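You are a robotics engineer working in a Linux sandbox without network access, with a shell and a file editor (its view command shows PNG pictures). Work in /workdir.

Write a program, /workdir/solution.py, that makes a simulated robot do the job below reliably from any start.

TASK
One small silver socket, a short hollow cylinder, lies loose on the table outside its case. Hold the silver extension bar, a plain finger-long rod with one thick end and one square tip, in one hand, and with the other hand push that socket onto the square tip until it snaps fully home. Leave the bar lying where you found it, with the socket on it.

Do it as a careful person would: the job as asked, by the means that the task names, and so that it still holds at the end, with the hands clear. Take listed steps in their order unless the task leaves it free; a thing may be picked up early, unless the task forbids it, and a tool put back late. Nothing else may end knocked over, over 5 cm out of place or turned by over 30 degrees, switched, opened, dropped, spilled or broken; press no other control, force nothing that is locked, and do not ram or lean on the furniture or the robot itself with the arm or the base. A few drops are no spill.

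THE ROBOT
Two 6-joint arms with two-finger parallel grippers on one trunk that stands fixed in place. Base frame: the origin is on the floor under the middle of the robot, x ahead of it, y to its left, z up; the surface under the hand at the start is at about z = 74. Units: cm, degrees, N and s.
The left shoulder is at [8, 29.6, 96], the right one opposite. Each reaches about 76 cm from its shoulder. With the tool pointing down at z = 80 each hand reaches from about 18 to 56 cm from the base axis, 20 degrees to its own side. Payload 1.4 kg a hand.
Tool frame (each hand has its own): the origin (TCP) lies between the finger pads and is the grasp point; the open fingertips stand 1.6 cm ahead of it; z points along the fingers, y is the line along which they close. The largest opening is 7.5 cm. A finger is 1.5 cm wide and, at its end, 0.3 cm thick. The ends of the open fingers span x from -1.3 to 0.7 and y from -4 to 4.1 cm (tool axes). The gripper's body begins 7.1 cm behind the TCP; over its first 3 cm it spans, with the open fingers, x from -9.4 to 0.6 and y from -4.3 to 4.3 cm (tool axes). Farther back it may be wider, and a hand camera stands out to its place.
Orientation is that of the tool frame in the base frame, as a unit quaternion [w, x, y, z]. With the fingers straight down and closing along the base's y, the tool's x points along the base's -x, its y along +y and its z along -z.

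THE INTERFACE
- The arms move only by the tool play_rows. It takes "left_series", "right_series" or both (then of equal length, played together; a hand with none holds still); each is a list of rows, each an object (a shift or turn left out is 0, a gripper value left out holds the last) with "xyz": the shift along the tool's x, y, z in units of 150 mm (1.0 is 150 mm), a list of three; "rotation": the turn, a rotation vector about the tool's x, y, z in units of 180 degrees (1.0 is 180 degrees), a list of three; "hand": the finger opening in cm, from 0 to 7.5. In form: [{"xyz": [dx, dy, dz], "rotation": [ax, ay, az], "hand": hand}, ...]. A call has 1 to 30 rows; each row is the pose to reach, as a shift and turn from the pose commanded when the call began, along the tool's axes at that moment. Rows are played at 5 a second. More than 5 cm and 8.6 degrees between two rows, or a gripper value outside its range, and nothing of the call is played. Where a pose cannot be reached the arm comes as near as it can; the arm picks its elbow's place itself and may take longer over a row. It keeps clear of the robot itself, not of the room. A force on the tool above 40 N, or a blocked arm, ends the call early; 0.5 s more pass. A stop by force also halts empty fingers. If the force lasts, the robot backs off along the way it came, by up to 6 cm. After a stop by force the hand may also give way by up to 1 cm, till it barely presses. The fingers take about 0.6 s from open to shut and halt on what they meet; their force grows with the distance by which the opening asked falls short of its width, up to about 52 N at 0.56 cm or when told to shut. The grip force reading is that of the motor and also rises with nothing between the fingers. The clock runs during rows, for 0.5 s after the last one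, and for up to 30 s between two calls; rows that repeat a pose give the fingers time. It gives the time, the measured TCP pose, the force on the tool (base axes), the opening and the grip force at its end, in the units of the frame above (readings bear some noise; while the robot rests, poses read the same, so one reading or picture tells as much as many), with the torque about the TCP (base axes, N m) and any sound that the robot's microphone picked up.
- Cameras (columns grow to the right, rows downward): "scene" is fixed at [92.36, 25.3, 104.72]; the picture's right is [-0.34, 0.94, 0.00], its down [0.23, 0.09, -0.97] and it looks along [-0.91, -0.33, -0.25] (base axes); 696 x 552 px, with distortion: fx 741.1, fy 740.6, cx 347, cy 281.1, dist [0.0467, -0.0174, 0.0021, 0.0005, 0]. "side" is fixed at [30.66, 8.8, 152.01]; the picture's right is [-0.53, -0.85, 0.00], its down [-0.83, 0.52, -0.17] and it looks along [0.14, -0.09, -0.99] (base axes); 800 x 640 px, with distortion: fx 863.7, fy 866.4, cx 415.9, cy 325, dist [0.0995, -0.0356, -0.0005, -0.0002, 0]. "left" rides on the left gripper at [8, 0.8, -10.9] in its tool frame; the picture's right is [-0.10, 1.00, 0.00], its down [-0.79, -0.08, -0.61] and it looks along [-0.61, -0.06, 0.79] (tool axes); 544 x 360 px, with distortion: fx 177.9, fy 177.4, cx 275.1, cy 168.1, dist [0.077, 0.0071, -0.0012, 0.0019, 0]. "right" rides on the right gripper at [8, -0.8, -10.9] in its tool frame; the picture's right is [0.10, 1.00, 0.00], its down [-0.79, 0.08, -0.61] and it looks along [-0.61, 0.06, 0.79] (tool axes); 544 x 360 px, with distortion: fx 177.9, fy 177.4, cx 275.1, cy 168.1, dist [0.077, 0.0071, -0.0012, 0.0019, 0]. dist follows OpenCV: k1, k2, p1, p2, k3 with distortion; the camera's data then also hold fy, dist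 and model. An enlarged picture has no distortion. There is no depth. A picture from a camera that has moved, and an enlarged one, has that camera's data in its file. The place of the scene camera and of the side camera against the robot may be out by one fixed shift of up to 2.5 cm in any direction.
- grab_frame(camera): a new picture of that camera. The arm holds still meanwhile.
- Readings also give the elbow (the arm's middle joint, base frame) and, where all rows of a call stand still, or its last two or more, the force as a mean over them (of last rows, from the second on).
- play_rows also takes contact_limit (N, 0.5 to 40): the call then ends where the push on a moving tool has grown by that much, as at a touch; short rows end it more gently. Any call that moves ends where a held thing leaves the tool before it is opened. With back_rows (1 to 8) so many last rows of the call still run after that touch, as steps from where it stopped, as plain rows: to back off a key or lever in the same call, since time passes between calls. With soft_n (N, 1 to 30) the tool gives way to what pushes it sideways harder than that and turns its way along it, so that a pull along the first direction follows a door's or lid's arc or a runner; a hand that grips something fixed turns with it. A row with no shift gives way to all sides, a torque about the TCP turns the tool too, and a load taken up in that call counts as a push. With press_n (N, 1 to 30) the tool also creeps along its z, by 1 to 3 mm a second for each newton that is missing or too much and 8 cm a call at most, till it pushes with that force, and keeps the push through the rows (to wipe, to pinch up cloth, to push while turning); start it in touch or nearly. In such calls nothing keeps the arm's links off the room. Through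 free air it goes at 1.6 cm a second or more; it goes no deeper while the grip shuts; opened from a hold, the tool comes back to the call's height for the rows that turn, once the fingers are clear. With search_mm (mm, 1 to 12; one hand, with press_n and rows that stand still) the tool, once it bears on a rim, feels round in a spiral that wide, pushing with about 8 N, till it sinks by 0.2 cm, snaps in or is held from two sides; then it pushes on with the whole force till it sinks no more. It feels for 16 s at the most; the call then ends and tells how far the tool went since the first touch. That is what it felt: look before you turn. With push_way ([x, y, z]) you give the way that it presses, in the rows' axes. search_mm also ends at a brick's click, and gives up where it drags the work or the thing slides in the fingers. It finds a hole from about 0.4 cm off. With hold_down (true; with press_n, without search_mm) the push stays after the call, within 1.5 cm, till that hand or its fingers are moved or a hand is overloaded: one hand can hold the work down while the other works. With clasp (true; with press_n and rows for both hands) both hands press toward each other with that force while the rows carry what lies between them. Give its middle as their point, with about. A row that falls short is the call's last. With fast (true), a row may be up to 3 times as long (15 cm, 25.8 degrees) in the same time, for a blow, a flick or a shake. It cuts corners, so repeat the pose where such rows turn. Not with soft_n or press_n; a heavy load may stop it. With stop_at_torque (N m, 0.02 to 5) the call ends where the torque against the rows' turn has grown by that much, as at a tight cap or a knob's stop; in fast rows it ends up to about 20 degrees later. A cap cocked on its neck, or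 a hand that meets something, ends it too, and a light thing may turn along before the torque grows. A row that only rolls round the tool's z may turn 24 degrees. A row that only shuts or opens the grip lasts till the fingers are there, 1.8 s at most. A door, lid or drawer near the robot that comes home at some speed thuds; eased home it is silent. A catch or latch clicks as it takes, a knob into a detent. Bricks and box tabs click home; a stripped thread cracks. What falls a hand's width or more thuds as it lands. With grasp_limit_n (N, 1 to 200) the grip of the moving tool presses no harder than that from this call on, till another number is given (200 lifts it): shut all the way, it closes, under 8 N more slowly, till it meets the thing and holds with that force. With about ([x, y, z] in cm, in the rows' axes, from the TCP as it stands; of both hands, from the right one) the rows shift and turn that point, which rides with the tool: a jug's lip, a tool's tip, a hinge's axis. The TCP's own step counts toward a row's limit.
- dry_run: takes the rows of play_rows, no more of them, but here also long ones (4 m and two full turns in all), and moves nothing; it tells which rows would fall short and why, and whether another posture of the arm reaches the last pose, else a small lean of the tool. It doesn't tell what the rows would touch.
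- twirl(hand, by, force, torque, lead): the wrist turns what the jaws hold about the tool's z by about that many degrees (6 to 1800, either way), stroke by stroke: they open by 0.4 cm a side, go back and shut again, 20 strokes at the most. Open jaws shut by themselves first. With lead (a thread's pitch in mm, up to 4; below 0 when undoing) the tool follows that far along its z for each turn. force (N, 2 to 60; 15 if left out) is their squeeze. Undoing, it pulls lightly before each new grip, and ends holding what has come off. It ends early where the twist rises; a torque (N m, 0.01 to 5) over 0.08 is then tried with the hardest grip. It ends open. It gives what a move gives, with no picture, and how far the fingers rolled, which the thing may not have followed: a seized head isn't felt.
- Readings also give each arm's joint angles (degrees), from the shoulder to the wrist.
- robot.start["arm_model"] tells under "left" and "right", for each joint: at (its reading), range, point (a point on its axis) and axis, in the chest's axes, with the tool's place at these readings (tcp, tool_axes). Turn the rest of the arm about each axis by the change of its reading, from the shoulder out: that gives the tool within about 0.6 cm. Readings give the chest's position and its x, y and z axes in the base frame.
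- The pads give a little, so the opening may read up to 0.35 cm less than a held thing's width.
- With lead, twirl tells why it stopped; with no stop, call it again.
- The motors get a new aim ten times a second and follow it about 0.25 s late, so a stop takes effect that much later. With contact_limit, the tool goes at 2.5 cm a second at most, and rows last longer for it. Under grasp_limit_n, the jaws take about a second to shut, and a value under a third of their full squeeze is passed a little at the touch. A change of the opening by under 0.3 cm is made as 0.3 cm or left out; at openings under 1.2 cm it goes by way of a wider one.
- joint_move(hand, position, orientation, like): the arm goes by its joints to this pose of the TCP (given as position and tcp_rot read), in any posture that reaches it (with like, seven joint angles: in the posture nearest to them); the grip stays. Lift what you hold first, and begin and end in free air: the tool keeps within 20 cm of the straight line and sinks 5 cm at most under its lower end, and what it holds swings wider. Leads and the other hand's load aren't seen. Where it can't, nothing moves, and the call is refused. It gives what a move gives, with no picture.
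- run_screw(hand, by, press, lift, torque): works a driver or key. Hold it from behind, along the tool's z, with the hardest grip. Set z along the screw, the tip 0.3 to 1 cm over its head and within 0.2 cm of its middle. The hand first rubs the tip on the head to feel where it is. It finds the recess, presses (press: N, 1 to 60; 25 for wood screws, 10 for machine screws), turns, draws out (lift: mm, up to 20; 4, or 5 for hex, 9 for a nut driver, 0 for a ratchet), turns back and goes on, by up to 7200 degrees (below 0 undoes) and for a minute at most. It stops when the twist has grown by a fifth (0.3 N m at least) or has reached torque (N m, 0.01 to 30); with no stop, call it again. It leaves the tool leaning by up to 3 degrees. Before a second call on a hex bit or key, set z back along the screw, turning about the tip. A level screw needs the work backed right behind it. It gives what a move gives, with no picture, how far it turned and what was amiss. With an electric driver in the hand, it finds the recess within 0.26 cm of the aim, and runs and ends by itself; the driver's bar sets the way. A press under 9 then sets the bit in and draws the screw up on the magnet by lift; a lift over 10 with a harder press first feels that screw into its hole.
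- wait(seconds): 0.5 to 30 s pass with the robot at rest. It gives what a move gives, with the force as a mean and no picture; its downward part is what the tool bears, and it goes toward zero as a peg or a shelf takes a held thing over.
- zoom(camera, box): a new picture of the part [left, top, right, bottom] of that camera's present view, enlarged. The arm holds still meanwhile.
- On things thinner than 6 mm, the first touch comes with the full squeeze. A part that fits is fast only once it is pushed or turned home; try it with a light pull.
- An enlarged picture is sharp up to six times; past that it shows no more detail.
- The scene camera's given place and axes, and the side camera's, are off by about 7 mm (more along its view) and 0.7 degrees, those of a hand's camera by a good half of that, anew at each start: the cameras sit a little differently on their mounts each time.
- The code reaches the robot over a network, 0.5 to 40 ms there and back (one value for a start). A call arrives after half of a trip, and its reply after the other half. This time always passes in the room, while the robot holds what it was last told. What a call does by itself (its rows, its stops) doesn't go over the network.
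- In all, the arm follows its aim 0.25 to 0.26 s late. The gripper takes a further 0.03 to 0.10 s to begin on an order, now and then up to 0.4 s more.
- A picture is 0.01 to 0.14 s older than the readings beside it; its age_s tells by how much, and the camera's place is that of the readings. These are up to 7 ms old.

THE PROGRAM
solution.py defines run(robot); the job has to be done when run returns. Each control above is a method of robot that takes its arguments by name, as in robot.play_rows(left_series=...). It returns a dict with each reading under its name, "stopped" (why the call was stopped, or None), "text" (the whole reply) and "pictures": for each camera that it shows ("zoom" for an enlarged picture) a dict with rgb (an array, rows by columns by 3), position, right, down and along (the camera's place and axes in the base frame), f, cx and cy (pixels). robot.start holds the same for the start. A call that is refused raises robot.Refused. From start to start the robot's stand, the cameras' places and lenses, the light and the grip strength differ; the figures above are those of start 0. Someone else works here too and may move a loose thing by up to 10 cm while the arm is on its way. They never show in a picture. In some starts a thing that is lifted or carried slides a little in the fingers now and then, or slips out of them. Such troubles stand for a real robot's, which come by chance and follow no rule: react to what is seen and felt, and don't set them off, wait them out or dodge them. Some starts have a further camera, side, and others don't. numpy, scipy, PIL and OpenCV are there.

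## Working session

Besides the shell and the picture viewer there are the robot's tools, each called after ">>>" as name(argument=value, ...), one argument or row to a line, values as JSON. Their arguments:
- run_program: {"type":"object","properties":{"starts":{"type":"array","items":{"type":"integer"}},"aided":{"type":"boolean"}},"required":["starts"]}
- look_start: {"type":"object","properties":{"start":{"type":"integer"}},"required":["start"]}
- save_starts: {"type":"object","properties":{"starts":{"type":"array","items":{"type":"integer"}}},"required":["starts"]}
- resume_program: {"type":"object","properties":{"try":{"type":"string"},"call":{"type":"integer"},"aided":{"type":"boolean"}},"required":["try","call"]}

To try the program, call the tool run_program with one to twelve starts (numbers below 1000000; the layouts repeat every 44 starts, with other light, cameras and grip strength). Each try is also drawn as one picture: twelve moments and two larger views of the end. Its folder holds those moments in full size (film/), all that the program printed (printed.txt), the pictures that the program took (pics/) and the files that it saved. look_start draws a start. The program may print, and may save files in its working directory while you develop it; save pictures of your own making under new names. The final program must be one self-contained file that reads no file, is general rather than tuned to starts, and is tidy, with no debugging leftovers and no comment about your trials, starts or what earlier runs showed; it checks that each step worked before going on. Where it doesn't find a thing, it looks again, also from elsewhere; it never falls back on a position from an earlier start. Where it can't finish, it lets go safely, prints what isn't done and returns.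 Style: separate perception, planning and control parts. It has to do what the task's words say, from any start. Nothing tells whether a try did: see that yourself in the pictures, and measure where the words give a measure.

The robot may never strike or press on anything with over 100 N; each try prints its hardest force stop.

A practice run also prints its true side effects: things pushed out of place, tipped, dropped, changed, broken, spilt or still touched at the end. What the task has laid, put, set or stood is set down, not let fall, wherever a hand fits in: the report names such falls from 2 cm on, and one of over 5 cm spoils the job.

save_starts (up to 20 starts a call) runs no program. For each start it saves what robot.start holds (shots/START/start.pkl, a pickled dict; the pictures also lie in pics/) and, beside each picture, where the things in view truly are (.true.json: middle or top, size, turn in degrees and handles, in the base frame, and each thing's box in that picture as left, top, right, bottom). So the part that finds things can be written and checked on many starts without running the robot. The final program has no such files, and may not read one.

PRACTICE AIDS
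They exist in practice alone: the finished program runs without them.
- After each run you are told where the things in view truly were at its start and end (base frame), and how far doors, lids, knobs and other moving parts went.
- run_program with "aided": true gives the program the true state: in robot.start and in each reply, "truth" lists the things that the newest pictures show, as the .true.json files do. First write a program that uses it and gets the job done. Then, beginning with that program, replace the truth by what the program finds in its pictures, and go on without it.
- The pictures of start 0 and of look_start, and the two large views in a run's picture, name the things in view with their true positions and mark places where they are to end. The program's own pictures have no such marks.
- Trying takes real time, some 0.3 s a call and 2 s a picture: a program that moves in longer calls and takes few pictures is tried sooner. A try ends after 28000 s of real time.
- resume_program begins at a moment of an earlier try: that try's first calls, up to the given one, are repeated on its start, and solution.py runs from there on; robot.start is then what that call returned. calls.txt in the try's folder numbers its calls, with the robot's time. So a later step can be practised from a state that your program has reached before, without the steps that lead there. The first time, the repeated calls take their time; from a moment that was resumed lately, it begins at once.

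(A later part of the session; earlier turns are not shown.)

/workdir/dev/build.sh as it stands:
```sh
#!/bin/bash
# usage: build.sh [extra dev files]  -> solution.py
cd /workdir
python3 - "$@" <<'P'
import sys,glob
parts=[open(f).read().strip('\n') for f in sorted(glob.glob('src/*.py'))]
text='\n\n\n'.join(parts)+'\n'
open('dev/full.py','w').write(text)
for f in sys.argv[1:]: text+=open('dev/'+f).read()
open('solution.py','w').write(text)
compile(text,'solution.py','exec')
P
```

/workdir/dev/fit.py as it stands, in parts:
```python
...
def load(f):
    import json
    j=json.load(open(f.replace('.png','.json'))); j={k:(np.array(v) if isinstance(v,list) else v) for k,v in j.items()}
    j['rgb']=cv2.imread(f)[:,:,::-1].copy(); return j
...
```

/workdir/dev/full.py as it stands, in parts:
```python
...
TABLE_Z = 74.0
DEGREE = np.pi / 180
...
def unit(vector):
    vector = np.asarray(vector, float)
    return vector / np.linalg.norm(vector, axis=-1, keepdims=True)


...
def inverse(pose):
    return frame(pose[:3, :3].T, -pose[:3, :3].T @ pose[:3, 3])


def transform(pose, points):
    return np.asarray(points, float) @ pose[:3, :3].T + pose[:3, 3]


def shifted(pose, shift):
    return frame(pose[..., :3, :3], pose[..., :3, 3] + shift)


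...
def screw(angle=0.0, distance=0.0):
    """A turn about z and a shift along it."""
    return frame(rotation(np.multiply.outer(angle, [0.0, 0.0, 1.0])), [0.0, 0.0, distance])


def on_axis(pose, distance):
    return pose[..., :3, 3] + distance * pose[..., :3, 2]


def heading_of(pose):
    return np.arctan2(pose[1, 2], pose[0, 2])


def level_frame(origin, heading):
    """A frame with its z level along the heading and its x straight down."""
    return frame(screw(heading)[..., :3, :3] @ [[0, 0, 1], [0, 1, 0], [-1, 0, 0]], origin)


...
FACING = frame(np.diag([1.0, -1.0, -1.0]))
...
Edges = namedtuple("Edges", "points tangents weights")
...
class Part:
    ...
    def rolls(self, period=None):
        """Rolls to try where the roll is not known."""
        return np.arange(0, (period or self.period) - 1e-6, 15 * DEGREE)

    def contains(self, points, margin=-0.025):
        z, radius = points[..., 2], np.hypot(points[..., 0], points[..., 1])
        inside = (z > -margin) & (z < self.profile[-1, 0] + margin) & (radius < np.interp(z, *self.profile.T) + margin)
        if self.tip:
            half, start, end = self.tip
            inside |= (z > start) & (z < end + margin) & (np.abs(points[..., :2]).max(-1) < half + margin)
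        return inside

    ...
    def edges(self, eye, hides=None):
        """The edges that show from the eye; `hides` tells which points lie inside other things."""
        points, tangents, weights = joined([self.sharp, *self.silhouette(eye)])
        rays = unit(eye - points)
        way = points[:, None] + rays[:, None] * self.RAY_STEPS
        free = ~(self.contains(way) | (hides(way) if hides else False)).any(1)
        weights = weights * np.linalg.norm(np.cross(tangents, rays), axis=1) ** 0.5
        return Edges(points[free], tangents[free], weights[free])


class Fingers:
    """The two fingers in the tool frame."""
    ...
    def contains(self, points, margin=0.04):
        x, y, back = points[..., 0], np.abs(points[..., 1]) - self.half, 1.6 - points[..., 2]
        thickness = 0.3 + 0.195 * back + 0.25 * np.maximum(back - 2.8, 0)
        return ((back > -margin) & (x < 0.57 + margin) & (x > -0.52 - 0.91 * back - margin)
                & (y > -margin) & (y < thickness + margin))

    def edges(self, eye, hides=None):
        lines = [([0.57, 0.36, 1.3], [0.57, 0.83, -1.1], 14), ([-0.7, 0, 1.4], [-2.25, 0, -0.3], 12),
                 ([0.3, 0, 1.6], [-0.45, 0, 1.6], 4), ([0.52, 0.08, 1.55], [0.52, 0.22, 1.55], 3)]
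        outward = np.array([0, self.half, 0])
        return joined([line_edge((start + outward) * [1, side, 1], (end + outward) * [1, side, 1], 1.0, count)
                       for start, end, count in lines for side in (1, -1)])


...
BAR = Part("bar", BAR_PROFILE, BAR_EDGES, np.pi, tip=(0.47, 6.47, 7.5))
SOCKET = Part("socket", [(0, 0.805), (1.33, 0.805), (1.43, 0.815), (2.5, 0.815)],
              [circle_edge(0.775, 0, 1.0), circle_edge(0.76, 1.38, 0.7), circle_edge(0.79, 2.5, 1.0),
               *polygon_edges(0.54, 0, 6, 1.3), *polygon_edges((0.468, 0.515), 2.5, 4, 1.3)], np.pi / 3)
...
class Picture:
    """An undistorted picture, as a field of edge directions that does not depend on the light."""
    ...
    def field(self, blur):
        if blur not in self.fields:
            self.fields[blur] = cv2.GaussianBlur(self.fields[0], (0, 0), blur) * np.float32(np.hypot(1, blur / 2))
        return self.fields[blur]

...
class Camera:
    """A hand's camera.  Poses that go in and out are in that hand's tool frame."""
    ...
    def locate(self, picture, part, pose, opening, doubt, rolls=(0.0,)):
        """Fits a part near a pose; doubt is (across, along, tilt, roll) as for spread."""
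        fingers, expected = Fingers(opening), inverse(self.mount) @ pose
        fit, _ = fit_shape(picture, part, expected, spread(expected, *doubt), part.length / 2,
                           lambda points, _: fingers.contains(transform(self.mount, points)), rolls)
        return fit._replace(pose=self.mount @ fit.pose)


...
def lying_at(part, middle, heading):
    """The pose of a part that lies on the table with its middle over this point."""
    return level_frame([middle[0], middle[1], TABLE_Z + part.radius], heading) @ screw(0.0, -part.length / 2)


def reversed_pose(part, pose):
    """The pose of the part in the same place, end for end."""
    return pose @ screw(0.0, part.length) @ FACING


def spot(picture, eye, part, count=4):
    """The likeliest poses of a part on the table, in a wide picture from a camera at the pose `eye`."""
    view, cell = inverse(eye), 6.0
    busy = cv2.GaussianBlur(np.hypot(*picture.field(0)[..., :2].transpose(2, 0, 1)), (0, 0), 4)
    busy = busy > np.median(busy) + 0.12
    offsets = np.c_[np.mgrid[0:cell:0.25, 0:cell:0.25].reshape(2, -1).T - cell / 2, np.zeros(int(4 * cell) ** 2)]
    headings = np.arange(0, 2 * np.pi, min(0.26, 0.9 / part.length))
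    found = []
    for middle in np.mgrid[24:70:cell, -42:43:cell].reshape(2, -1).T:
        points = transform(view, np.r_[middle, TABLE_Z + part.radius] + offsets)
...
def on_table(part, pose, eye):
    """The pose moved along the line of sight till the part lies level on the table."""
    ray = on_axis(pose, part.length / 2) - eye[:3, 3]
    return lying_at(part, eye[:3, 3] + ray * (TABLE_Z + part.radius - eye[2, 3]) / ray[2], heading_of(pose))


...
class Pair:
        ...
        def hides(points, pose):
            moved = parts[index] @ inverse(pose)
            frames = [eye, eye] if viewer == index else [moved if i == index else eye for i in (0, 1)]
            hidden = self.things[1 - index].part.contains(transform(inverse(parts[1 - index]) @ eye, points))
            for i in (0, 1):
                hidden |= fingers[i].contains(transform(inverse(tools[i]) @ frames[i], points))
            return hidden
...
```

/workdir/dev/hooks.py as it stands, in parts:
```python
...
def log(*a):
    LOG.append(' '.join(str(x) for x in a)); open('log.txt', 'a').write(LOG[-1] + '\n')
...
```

View /tmp/a.png

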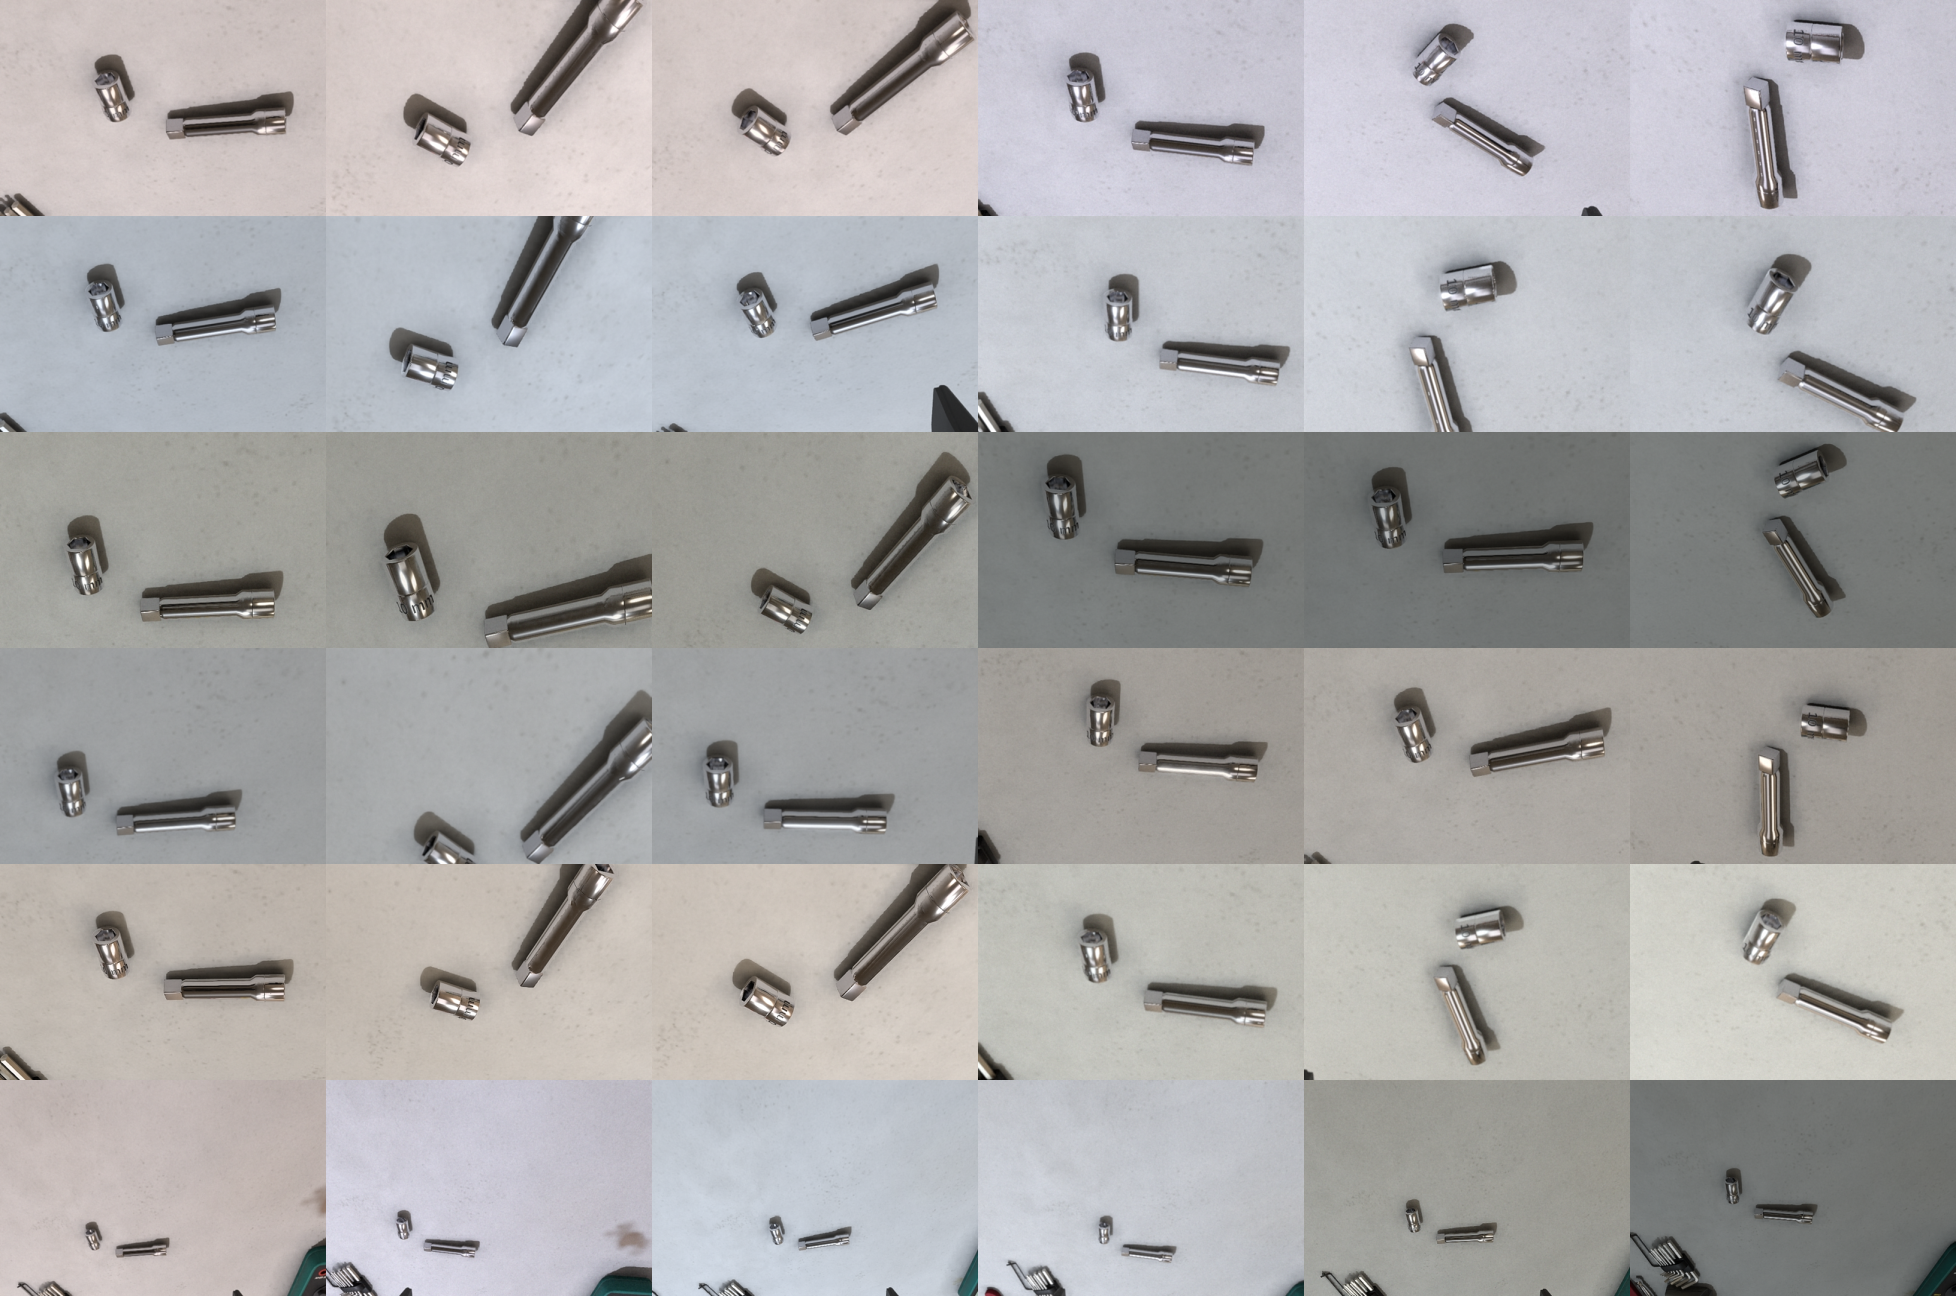

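```bash
cd /workdir && python3 - <<'E'
s=open('src/b_shapes.py').read()
s=s.replace('''        weights = weights * np.linalg.norm(np.cross(tangents, rays), axis=1) ** 0.5
        return Edges(points[free], tangents[free], weights[free])
''','''        points, tangents, weights, rays = points[free], tangents[free], weights[free], rays[free]
        apart = np.linalg.norm(rays[:, None] - rays, axis=2) * np.linalg.norm(eye)
        runs = unit(np.cross(tangents, rays) + 1e-9)
        crowding = (np.exp(-(apart / 0.11) ** 2) * (runs @ runs.T) ** 8).sum(1)
        return Edges(points, tangents, 1.3 * weights / crowding)

    def streaks(self, eye):
        """Lines along the side that faces the eye: reflections on polished metal run that way."""
        z, angle = np.meshgrid(np.linspace(0.3, self.profile[-1, 0] - 0.3, 8), np.linspace(-0.6, 0.6, 5))
        z, angle = z.ravel(), angle.ravel() + np.arctan2(eye[1], eye[0])
        radius = np.interp(z, *self.profile.T)
        return Edges(np.c_[radius * np.cos(angle), radius * np.sin(angle), z], np.tile([0, 0, 1.0], (40, 1)), np.ones(40))
''')
s=s.replace('''        return Edges(points, tangents, 1.3 * weights / crowding)''','''        return Edges(points, tangents, 1.3 * weights / np.maximum(crowding, 1.0))''')
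open('src/b_shapes.py','w').write(s)
E
cat > src/e_search.py <<'E'
# ======================================================================================
# Perception: a part somewhere on the table
# ======================================================================================

def lying_at(part, middle, heading):
    """The pose of a part that lies on the table with its middle over this point."""
    return level_frame([middle[0], middle[1], TABLE_Z + part.radius], heading) @ screw(0.0, -part.length / 2)


def reversed_pose(part, pose):
    """The pose of the part in the same place, end for end."""
    return pose @ screw(0.0, part.length) @ FACING


def on_table(part, pose, eye):
    """The pose moved along the line of sight till the part lies level on the table."""
    ray = on_axis(pose, part.length / 2) - eye[:3, 3]
    return lying_at(part, eye[:3, 3] + ray * (TABLE_Z + part.radius - eye[2, 3]) / ray[2], heading_of(pose))


def likeness(picture, part, poses, blur):
    """Scores of nearby poses in the camera frame, from the part's edges and from its streaks."""
    eye = inverse(poses[len(poses) // 2])[:3, 3]
    return picture.scores(part.edges(eye), poses, blur) + STREAK * picture.scores(part.streaks(eye), poses)

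STREAK = 0.5

def spot(picture, eye, part, hides, count=4):
    """The likeliest poses of a part on the table, in a wide picture from a camera at the pose `eye`."""
    view, cell = inverse(eye), 6.0
    busy = cv2.GaussianBlur(np.hypot(*picture.field(0)[..., :2].transpose(2, 0, 1)), (0, 0), 4)
    busy = busy > np.median(busy) + 0.12
    offsets = np.c_[np.mgrid[0:cell:0.25, 0:cell:0.25].reshape(2, -1).T - cell / 2, np.zeros(int(4 * cell) ** 2)]
    headings = np.arange(0, 2 * np.pi, min(0.26, 0.9 / part.length))
    found = []
    for middle in np.mgrid[24:70:cell, -42:43:cell].reshape(2, -1).T:
        points = transform(view, np.r_[middle, TABLE_Z + part.radius] + offsets)
        pixels = np.round(picture.pixels(points)).astype(int)
        shown = (points[:, 2] > 0) & (pixels >= 0).all(1) & (pixels < busy.shape[::-1]).all(1)
        shown[shown] = busy[pixels[shown, 1], pixels[shown, 0]]
        shown[shown] = ~hides(unit(points[shown])[:, None] * np.arange(8, 16, 0.4)[:, None]).any(1)
        for heading in headings if shown.any() else ():
            poses = view @ shifted(lying_at(part, middle, heading), offsets[shown])
            scores = likeness(picture, part, poses, 1.5)
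            found.append((scores.max(), poses[scores.argmax()]))
    poses, scores = [], []
    for score, pose in sorted(found, key=lambda trial: -trial[0]):
        if all(np.linalg.norm(on_axis(eye @ pose - other, part.length / 2)) > part.length / 2 for other in poses):
            poses.append(eye @ pose); scores.append(score)
    return poses[:count], scores[:count]
E
cat > dev/t5.py <<'E'
import sys,pickle,time,glob; sys.path.insert(0,'/workdir/dev')
import full
from full import *
full.STREAK=float(sys.argv[1])
np.set_printoptions(precision=2,suppress=True,linewidth=200)
V=[v for f in sorted(glob.glob('/workdir/runs/019_*/views.pkl')) for v in pickle.load(open(f,'rb'))]
for part,name,head in ((SOCKET,'10 mm socket',0),(BAR,'extension bar',-90))[:int(sys.argv[2])]:
    out=[]; t0=time.time()
    for i,v in enumerate(V):
        eye=v['tool']@v['mount']; pic=Picture(v['wide']); c=np.array(v['truth'][name]['centre'])
        uv=pic.pixels(transform(inverse(eye),c))
        if not(15<uv[0]<530 and 15<uv[1]<345): out.append('-'); continue
        poses,sc=spot(pic,eye,part,lambda P:Fingers(7.5).contains(transform(v['mount'],P),.3),6)
        ok=[k for k,p in enumerate(poses) if np.linalg.norm(on_axis(p,part.length/2)-c)<3.3]
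        if not ok: out.append(f'{i}:MISS'); continue
        k=ok[0]; e=(np.degrees(heading_of(poses[k]))-head+180)%360-180
        out.append(f'{i}:r{k} {sc[k]:.2f}/{max(s for j,s in enumerate(sc) if j not in ok):.2f} h{e:.0f}')
    print(name,' | '.join(out),(time.time()-t0)/48)
E
dev/build.sh; export OMP_NUM_THREADS=1; python3 dev/t5.py 0 1 & python3 dev/t5.py 0.5 2; wait
```

```text
10 mm socket 0:r0 0.25/0.22 h179 | 1:r2 0.23/0.24 h89 | 2:r0 0.25/0.23 h179 | 3:r0 0.26/0.24 h-2 | 4:r3 0.23/0.32 h0 | 5:r1 0.24/0.24 h179 | 6:r1 0.23/0.24 h0 | 7:r3 0.20/0.26 h179 | 8:r0 0.26/0.23 h-0 | 9:r1 0.25/0.25 h104 | 10:r4 0.22/0.34 h-92 | 11:r4 0.21/0.29 h-92 | 12:r0 0.26/0.21 h179 | 13:r0 0.25/0.20 h89 | 14:r1 0.20/0.22 h89 | 15:r0 0.26/0.23 h-0 | 16:r0 0.25/0.23 h89 | 17:MISS | 18:r2 0.21/0.32 h-107 | 19:r5 0.15/0.25 h-151 | 20:MISS | 21:r0 0.27/0.26 h104 | 22:r0 0.25/0.21 h179 | 23:r4 0.22/0.32 h-92 | 24:r0 0.26/0.24 h-2 | 25:r0 0.23/0.22 h0 | 26:r0 0.26/0.24 h-2 | 27:r0 0.24/0.22 h-2 | 28:r5 0.22/0.33 h-92 | 29:r1 0.25/0.28 h0 | 30:r0 0.26/0.23 h-166 | 31:r5 0.25/0.35 h0 | 32:r0 0.25/0.23 h-0 | 33:r0 0.27/0.25 h-92 | 34:r4 0.21/0.26 h-92 | 35:r2 0.25/0.33 h0 | 36:r0 0.30/0.26 h89 | 37:r0 0.23/0.23 h89 | 38:r0 0.26/0.24 h-2 | 39:r1 0.23/0.23 h89 | 40:r1 0.25/0.35 h-0 | 41:r1 0.24/0.34 h-92 | 42:r0 0.22/0.21 h0 | 43:r2 0.22/0.26 h-92 | 44:MISS | 45:r1 0.26/0.27 h-77 | 46:r4 0.20/0.40 h-0 | 47:r0 0.26/0.25 h0 1.3492810477813084
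10 mm socket 0:r4 0.35/0.41 h-2 | 1:r3 0.37/0.49 h179 | 2:r0 0.40/0.40 h0 | 3:r2 0.36/0.43 h-2 | 4:r0 0.42/0.41 h-2 | 5:r0 0.37/0.35 h179 | 6:r0 0.41/0.41 h-92 | 7:r3 0.35/0.47 h-166 | 8:r0 0.42/0.41 h89 | 9:r4 0.33/0.42 h0 | 10:r3 0.34/0.42 h179 | 11:r4 0.33/0.42 h0 | 12:r4 0.34/0.42 h179 | 13:r3 0.36/0.45 h-0 | 14:r1 0.34/0.37 h179 | 15:r2 0.39/0.40 h-0 | 16:r3 0.38/0.41 h-0 | 17:r1 0.37/0.43 h89 | 18:MISS | 19:MISS | 20:MISS | 21:r2 0.34/0.40 h179 | 22:r2 0.37/0.41 h179 | 23:r2 0.36/0.41 h0 | 24:r1 0.39/0.44 h-2 | 25:r0 0.42/0.36 h-2 | 26:r0 0.40/0.38 h0 | 27:r3 0.37/0.42 h-2 | 28:r2 0.34/0.38 h-2 | 29:r3 0.38/0.39 h0 | 30:r3 0.34/0.37 h-0 | 31:r1 0.38/0.45 h0 | 32:r2 0.35/0.37 h179 | 33:r3 0.32/0.42 h-2 | 34:r2 0.35/0.44 h-2 | 35:r2 0.37/0.39 h0 | 36:r2 0.36/0.40 h-2 | 37:r0 0.38/0.37 h179 | 38:r4 0.36/0.45 h0 | 39:r1 0.44/0.45 h0 | 40:r2 0.39/0.50 h-2 | 41:r1 0.33/0.38 h0 | 42:r0 0.40/0.39 h0 | 43:r2 0.36/0.39 h-2 | 44:r2 0.33/0.41 h-0 | 45:r4 0.36/0.41 h0 | 46:r0 0.41/0.40 h-2 | 47:r0 0.44/0.39 h0 1.3435743153095245
extension bar 0:r0 0.63/0.39 h-174 | 1:r0 0.56/0.52 h-2 | 2:r0 0.61/0.19 h-2 | 3:r0 0.60/0.41 h-174 | 4:r0 0.52/0.44 h-2 | 5:r0 0.51/0.34 h-2 | 6:r0 0.62/0.40 h5 | 7:r1 0.53/0.54 h5 | 8:r0 0.59/0.27 h5 | 9:r0 0.61/0.37 h-2 | 10:r0 0.53/0.32 h-2 | 11:r0 0.62/0.41 h-2 | 12:r0 0.56/0.38 h-2 | 13:r0 0.54/0.44 h-2 | 14:r0 0.56/0.23 h-2 | 15:r0 0.56/0.43 h5 | 16:r0 0.59/0.37 h5 | 17:r0 0.49/0.35 h-2 | 18:MISS | 19:MISS | 20:MISS | 21:r0 0.56/0.36 h5 | 22:r0 0.62/0.33 h5 | 23:r0 0.46/0.36 h-2 | 24:r0 0.62/0.41 h-2 | 25:r0 0.49/0.21 h-2 | 26:r0 0.55/0.35 h179 | 27:r0 0.61/0.39 h-174 | 28:r0 0.47/0.34 h-2 | 29:r0 0.58/0.35 h-2 | 30:r0 0.62/0.21 h-167 | 31:r0 0.51/0.48 h-167 | 32:r0 0.61/0.18 h-167 | 33:r0 0.58/0.36 h-2 | 34:r0 0.54/0.32 h-2 | 35:r0 0.55/0.37 h-2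 | 36:r0 0.58/0.41 h-9 | 37:r0 0.52/0.20 h179 | 38:r0 0.58/0.39 h-9 | 39:r0 0.55/0.45 h5 | 40:r0 0.48/0.38 h-2 | 41:r0 0.55/0.38 h-2 | 42:r0 0.59/0.29 h5 | 43:r0 0.54/0.40 h5 | 44:r1 0.47/0.48 h-174 | 45:r0 0.58/0.36 h5 | 46:r0 0.47/0.32 h-174 | 47:r0 0.60/0.34 h-2 5.41979706287384
```

```bash
cd /workdir && cat > dev/t6.py <<'E'
import sys,pickle,time,glob; sys.path.insert(0,'/workdir/dev')
from full import *
V=[v for f in sorted(glob.glob('/workdir/runs/019_*/views.pkl')) for v in pickle.load(open(f,'rb'))]
ims=[]
for i in (1,7,17,19,23,40):
    v=V[i]; rgb=v['wide']['rgb']
    g=np.log(cv2.GaussianBlur(rgb.astype(np.float32).mean(2),(0,0),1)+15)
    sl=np.hypot(cv2.Sobel(g,-1,1,0,scale=1/8),cv2.Sobel(g,-1,0,1,scale=1/8)); print(np.percentile(sl,[30,50,90,99]).round(3))
    b=np.clip((sl-.015)/.03,0,1)
    ims.append(np.vstack([rgb[...,::-1],np.dstack([b*255]*3).astype(np.uint8)]))
cv2.imwrite('/tmp/a.png',np.vstack([np.hstack(ims[:3]),np.hstack(ims[3:])]))
v=V[18]; eye=v['tool']@v['mount']; print(Picture(v['wide']).pixels(transform(inverse(eye),v['truth']['10 mm socket']['centre'])))
E
python3 dev/t6.py
```

```text
[0.002 0.003 0.008 0.202]
[0.002 0.003 0.01  0.209]
[0.002 0.003 0.018 0.266]
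[0.002 0.003 0.007 0.136]
[0.003 0.004 0.015 0.271]
[0.003 0.004 0.013 0.258]
[278.35810474 259.66314662]
```

View /tmp/a.png

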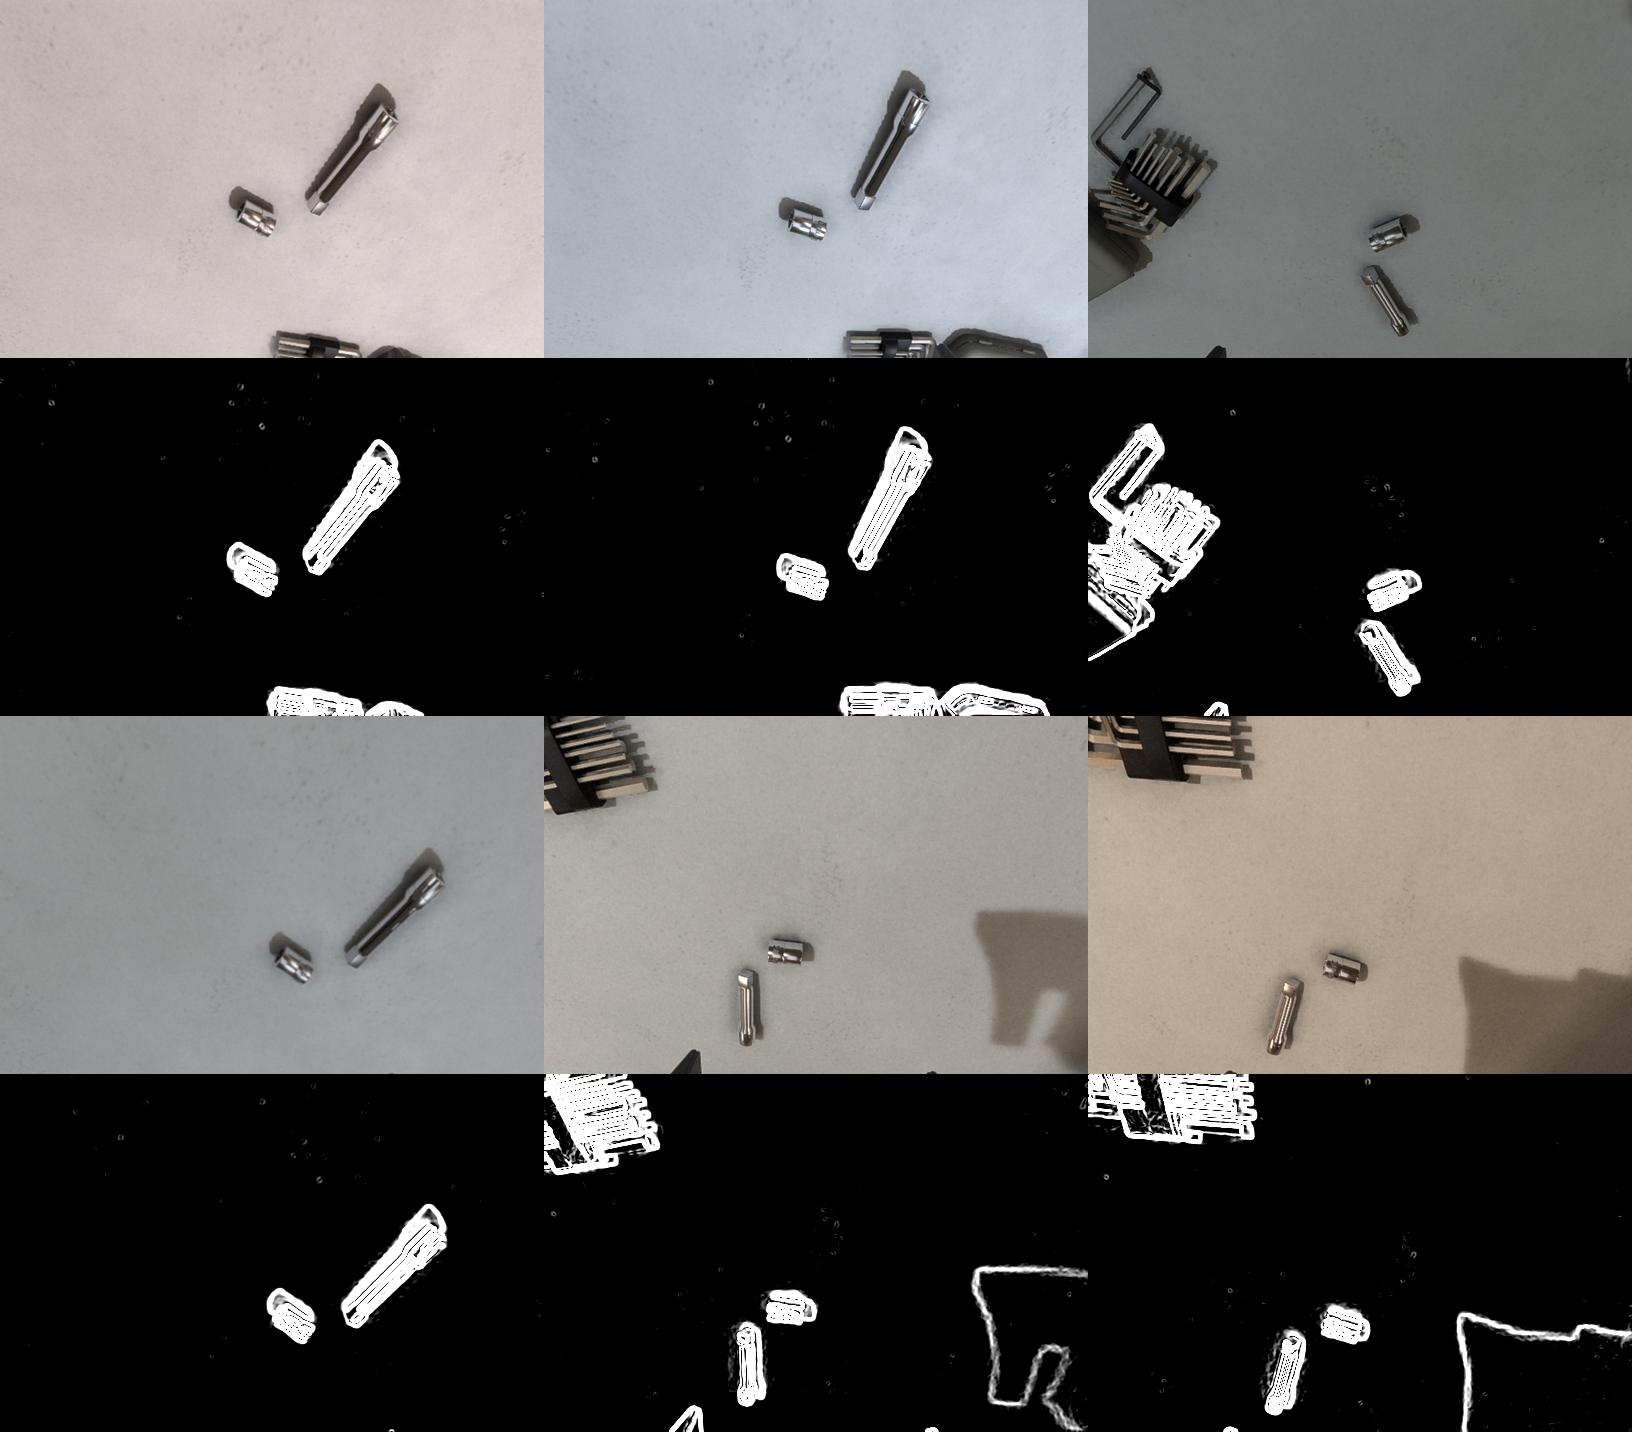

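```bash
cd /workdir && cat > src/e_search.py <<'E'
# ======================================================================================
# Perception: a part somewhere on the table
# ======================================================================================

def lying_at(part, middle, heading):
    """The pose of a part that lies on the table with its middle over this point."""
    return level_frame([middle[0], middle[1], TABLE_Z + part.radius], heading) @ screw(0.0, -part.length / 2)


def reversed_pose(part, pose):
    """The pose of the part in the same place, end for end."""
    return pose @ screw(0.0, part.length) @ FACING


def on_table(part, pose, eye):
    """The pose moved along the line of sight till the part lies level on the table."""
    ray = on_axis(pose, part.length / 2) - eye[:3, 3]
    return lying_at(part, eye[:3, 3] + ray * (TABLE_Z + part.radius - eye[2, 3]) / ray[2], heading_of(pose))


def glinting_spots(picture, eye, part, count=3):
    """Points of the table with a patch of sharp contrasts of the part's size, and plain table around it."""
    image = np.log(cv2.GaussianBlur(picture.rgb.astype(np.float32).mean(2), (0, 0), 1.0) + 15)
    slope = np.hypot(cv2.Sobel(image, -1, 1, 0), cv2.Sobel(image, -1, 0, 1)) / 8
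    busy = cv2.GaussianBlur(np.clip((slope - 4 * np.median(slope)) / 0.03, 0, 1), (0, 0), 1.5)
    x, y = np.mgrid[18:74:0.25, -45:45:0.25]
    table = np.dstack([x, y, np.full_like(x, TABLE_Z + part.radius)])
    points = transform(inverse(eye), table)
    points[..., 2] = np.maximum(points[..., 2], 0.1)
    busy = cv2.remap(busy, picture.pixels(points).astype(np.float32), None, cv2.INTER_LINEAR, borderValue=0.2)
    u, v = np.mgrid[-7:7.1:0.25, -7:7.1:0.25]
    scores = np.zeros_like(busy)
    for heading in np.arange(0, np.pi, np.pi / 16):
        along, across = u * np.cos(heading) + v * np.sin(heading), v * np.cos(heading) - u * np.sin(heading)
        distance = np.hypot(np.maximum(np.abs(along) - part.length / 2 + 0.7, 0), across)
        inside, ring = distance < 0.7, np.abs(distance - 2.3) < 0.5
        scores = np.maximum(scores, cv2.filter2D(busy, -1, inside / inside.sum() - 1.3 * ring / ring.sum()))
    spots = []
    while len(spots) < count and scores.max() > 0.35:
        spots.append(table[np.unravel_index(scores.argmax(), scores.shape)])
        scores[np.linalg.norm(table - spots[-1], axis=2) < part.length / 2 + 1.5] = 0
    return spots


def likeness(picture, part, poses, blur):
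    """Scores of nearby poses in the camera frame, from the part's edges and from its streaks."""
    eye = inverse(poses[len(poses) // 2])[:3, 3]
    return picture.scores(part.edges(eye), poses, blur) + 0.4 * picture.scores(part.streaks(eye), poses)


def rough_poses(picture, eye, part, middle, count=4):
    """The likeliest poses of a part that lies near a point of the table, over all headings."""
    shifts = np.c_[np.mgrid[-1.35:1.4:0.15, -1.35:1.4:0.15].reshape(2, -1).T, np.zeros(19 * 19)]
    trials = []
    for heading in np.arange(0, 2 * np.pi, min(0.2, 0.7 / part.length)):
        poses = shifted(lying_at(part, middle, heading), shifts)
        scores = likeness(picture, part, inverse(eye) @ poses, 4)
        trials.append((scores.max(), poses[scores.argmax()]))
    best = []
    for _, pose in sorted(trials, key=lambda trial: -trial[0]):
        if all(pose[:3, 2] @ other[:3, 2] < np.cos(20 * DEGREE) for other in best):
            best.append(pose)
    return best[:count]
E
cat > dev/t5.py <<'E'
import sys,pickle,time,glob; sys.path.insert(0,'/workdir/dev')
import full
from full import *
np.set_printoptions(precision=2,suppress=True,linewidth=200)
V=[v for f in sorted(glob.glob('/workdir/runs/019_*/views.pkl')) for v in pickle.load(open(f,'rb'))]
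for part,name,head in [((SOCKET,'10 mm socket',0),(BAR,'extension bar',-90))[int(sys.argv[1])]]:
    out=[]; t0=time.time()
    for i,v in enumerate(V):
        eye=v['tool']@v['mount']; pic=Picture(v['wide']); c=np.array(v['truth'][name]['centre'])
        S=glinting_spots(pic,eye,part)
        ok=[k for k,p in enumerate(S) if np.linalg.norm(p-c)<4.5]
        if not ok: out.append(f'{i}:MISS'); continue
        k=ok[0]; near=Picture(v['near']); uv=near.pixels(transform(inverse(eye),S[k])); m=near.focal*part.length/2/30
        if not(m<uv[0]<544-m and m<uv[1]<360-m): out.append(f'{i}:r{k} -'); continue
        cam=Camera.__new__(Camera); cam.mount=v['mount']
        F=[]
        for p in rough_poses(near,eye,part,S[k]):
            f=cam.locate(near,part,inverse(v['tool'])@p,7.5,(.2,.25,5,10,1.5),part.rolls()[::2]); W=v['tool']@f.pose
            F.append((f.score,likeness(near,part,(inverse(eye)@W)[None],0)[0],(np.degrees(heading_of(W))-head+180)%360-180))
        F.sort(key=lambda f:-f[1])
        out.append(f'{i}:r{k} e{np.linalg.norm(S[k]-c):.1f} '+' '.join(f'{a:.2f}/{b:.2f}@{h:.0f}' for a,b,h in F[:3]))
    print(name,'\n'.join(out),(time.time()-t0)/48)
E
dev/build.sh; export OMP_NUM_THREADS=1; python3 dev/t5.py 0 > /tmp/s.txt & python3 dev/t5.py 1 >/tmp/b.txt; wait; paste /tmp/s.txt /tmp/b.txt | sed 's/0\././g' | cut -c1-105
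```

```text
10 mm socket 0:r0 e.7 .40/.51@1 .34/.46@-178 .30/.24@-86	extension bar 0:r0 e1.0 .56/.76@-2 .42/.56@179 .
1:r0 e.7 .41/.54@2 .37/.49@-177 .26/.36@16	1:r0 -
2:r0 e.7 .40/.53@1 .38/.49@-177 .24/.21@-84	2:r0 -
3:r0 e1.0 .39/.49@-0 .29/.33@179 .31/.21@90	3:r0 -
4:r0 e1.8 .43/.53@-2 .36/.46@179 .24/.24@-94	4:r0 e2.1 .41/.67@-2 .45/.66@0 .29/.47@178
5:r0 e1.1 .40/.46@-2 .35/.44@178 .23/.35@171	5:r0 -
6:r0 e1.6 .37/.49@2 .34/.47@-177 .41/.22@94	6:r0 e2.4 .50/.67@2 .42/.59@-176 .38/.55@178
7:r0 e1.6 .41/.52@6 .35/.50@12 .38/.47@-173	7:r0 -
8:r0 e1.8 .39/.43@2 .26/.30@-176 .37/.22@94	8:r0 e2.5 .51/.71@2 .45/.61@-176 .40/.60@176
9:r0 e.8 .37/.48@0 .31/.42@-179 .26/.25@-88	9:r0 -
10:r0 e.6 .37/.46@-178 .38/.46@1 .23/.35@171	10:r0 -
11:r0 e.6 .44/.54@-0 .38/.47@-180 .39/.24@-89	11:r0 -
12:r0 e3.1 .32/.42@-0 .28/.33@177 .32/.27@88	12:r0 -
13:r0 e2.3 .43/.52@-2 .33/.42@178 .29/.29@88	13:r0 -
14:r0 e2.7 .45/.53@6 .43/.52@-174 .19/.26@162	14:r0 -
15:r0 e2.1 .40/.51@1 .36/.46@-178 .24/.23@-88	15:r0 e2.1 .45/.61@-3 .42/.58@3 .34/.57@176
16:r0 e1.9 .45/.56@1 .35/.47@-179 .41/.24@91	16:r0 e2.3 .42/.64@-4 .37/.53@-173 .38/.52@4
17:r0 e2.1 .42/.54@0 .38/.50@178 .25/.39@167	17:r0 -
18:r0 e4.4 .34/.47@-2 .26/.37@-179 .25/.23@89	18:r0 -
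19:r0 -	19:r0 -
20:r1 e3.5 .23/.32@179 .23/.31@4 .27/.26@90	20:r1 -
21:r0 e1.6 .38/.50@2 .28/.39@-178 .28/.27@92	21:r0 e2.5 .38/.53@4 .28/.48@172 .34/.47@-175
22:r0 e1.3 .40/.47@2 .31/.39@-176 .35/.21@93	22:r0 e2.3 .43/.64@-4 .35/.54@-173 .40/.52@-177
23:r0 e.7 .41/.53@2 .37/.45@-179 .21/.35@170	23:r0 -
24:r0 e1.1 .42/.56@-2 .28/.40@-178 .38/.22@-92	24:r0 e1.0 .61/.85@-5 .51/.74@-11 .44/.57@174
25:r0 e.5 .48/.56@6 .45/.51@-174 .18/.25@163	25:r0 -
26:r0 e.7 .48/.63@0 .42/.51@-179 .22/.28@167	26:r0 -
27:r0 e.5 .36/.44@0 .32/.42@-179 .35/.24@91	27:r0 -
28:r0 e1.1 .38/.50@-6 .36/.47@174 .22/.29@-176	28:r0 -
29:r0 e.9 .38/.47@-1 .34/.42@-179 .24/.21@-90	29:r0 -
30:r0 e1.2 .37/.49@4 .29/.35@-174 .40/.20@97	30:r0 e.8 .46/.68@-0 .47/.67@7 .36/.56@-180
31:r0 e.6 .42/.53@8 .40/.49@-173 .32/.45@-170	31:r0 -
32:r0 e.5 .40/.54@9 .32/.47@-172 .23/.19@-73	32:r0 -
33:r0 e2.6 .39/.51@-1 .31/.43@179 .26/.25@89	33:r0 -
34:r0 e2.4 .39/.43@-1 .37/.42@-180 .26/.37@165	34:r0 -
35:r0 e2.2 .42/.45@-0 .37/.43@-180 .28/.36@174	35:r0 -
36:r0 e1.1 .43/.55@-6 .36/.46@174 .27/.25@86	36:r0 -
37:r0 e1.1 .46/.56@-2 .40/.51@177 .24/.33@-173	37:r0 -
38:r0 e1.0 .47/.59@-5 .38/.46@176 .30/.24@89	38:r0 -
39:r0 e1.2 .44/.54@0 .37/.47@-179 .28/.24@-90	39:r0 -
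40:r0 e1.0 .41/.47@0 .34/.45@-179 .22/.33@175	40:r0 -
41:r0 e1.3 .43/.42@-0 .38/.40@-179 .30/.30@-89	41:r0 -
42:r0 e.9 .38/.50@1 .31/.43@-178 .26/.26@-87	42:r0 e1.8 .42/.61@-1 .34/.50@5 .34/.47@-176
43:r0 e.7 .39/.53@2 .34/.49@-177 .29/.28@91	43:r0 -
44:r0 e.5 .46/.53@2 .38/.48@7 .41/.44@-177	44:r0 -
45:r0 e1.8 .40/.53@2 .32/.44@-178 .29/.30@93	45:r0 -
46:r0 e1.3 .42/.56@0 .35/.49@-179 .26/.26@-92	46:r0 -
47:r0 e1.8 .37/.50@2 .31/.43@-178 .32/.24@91 .6634841412305832	47:r0 - .5009994109471639
```

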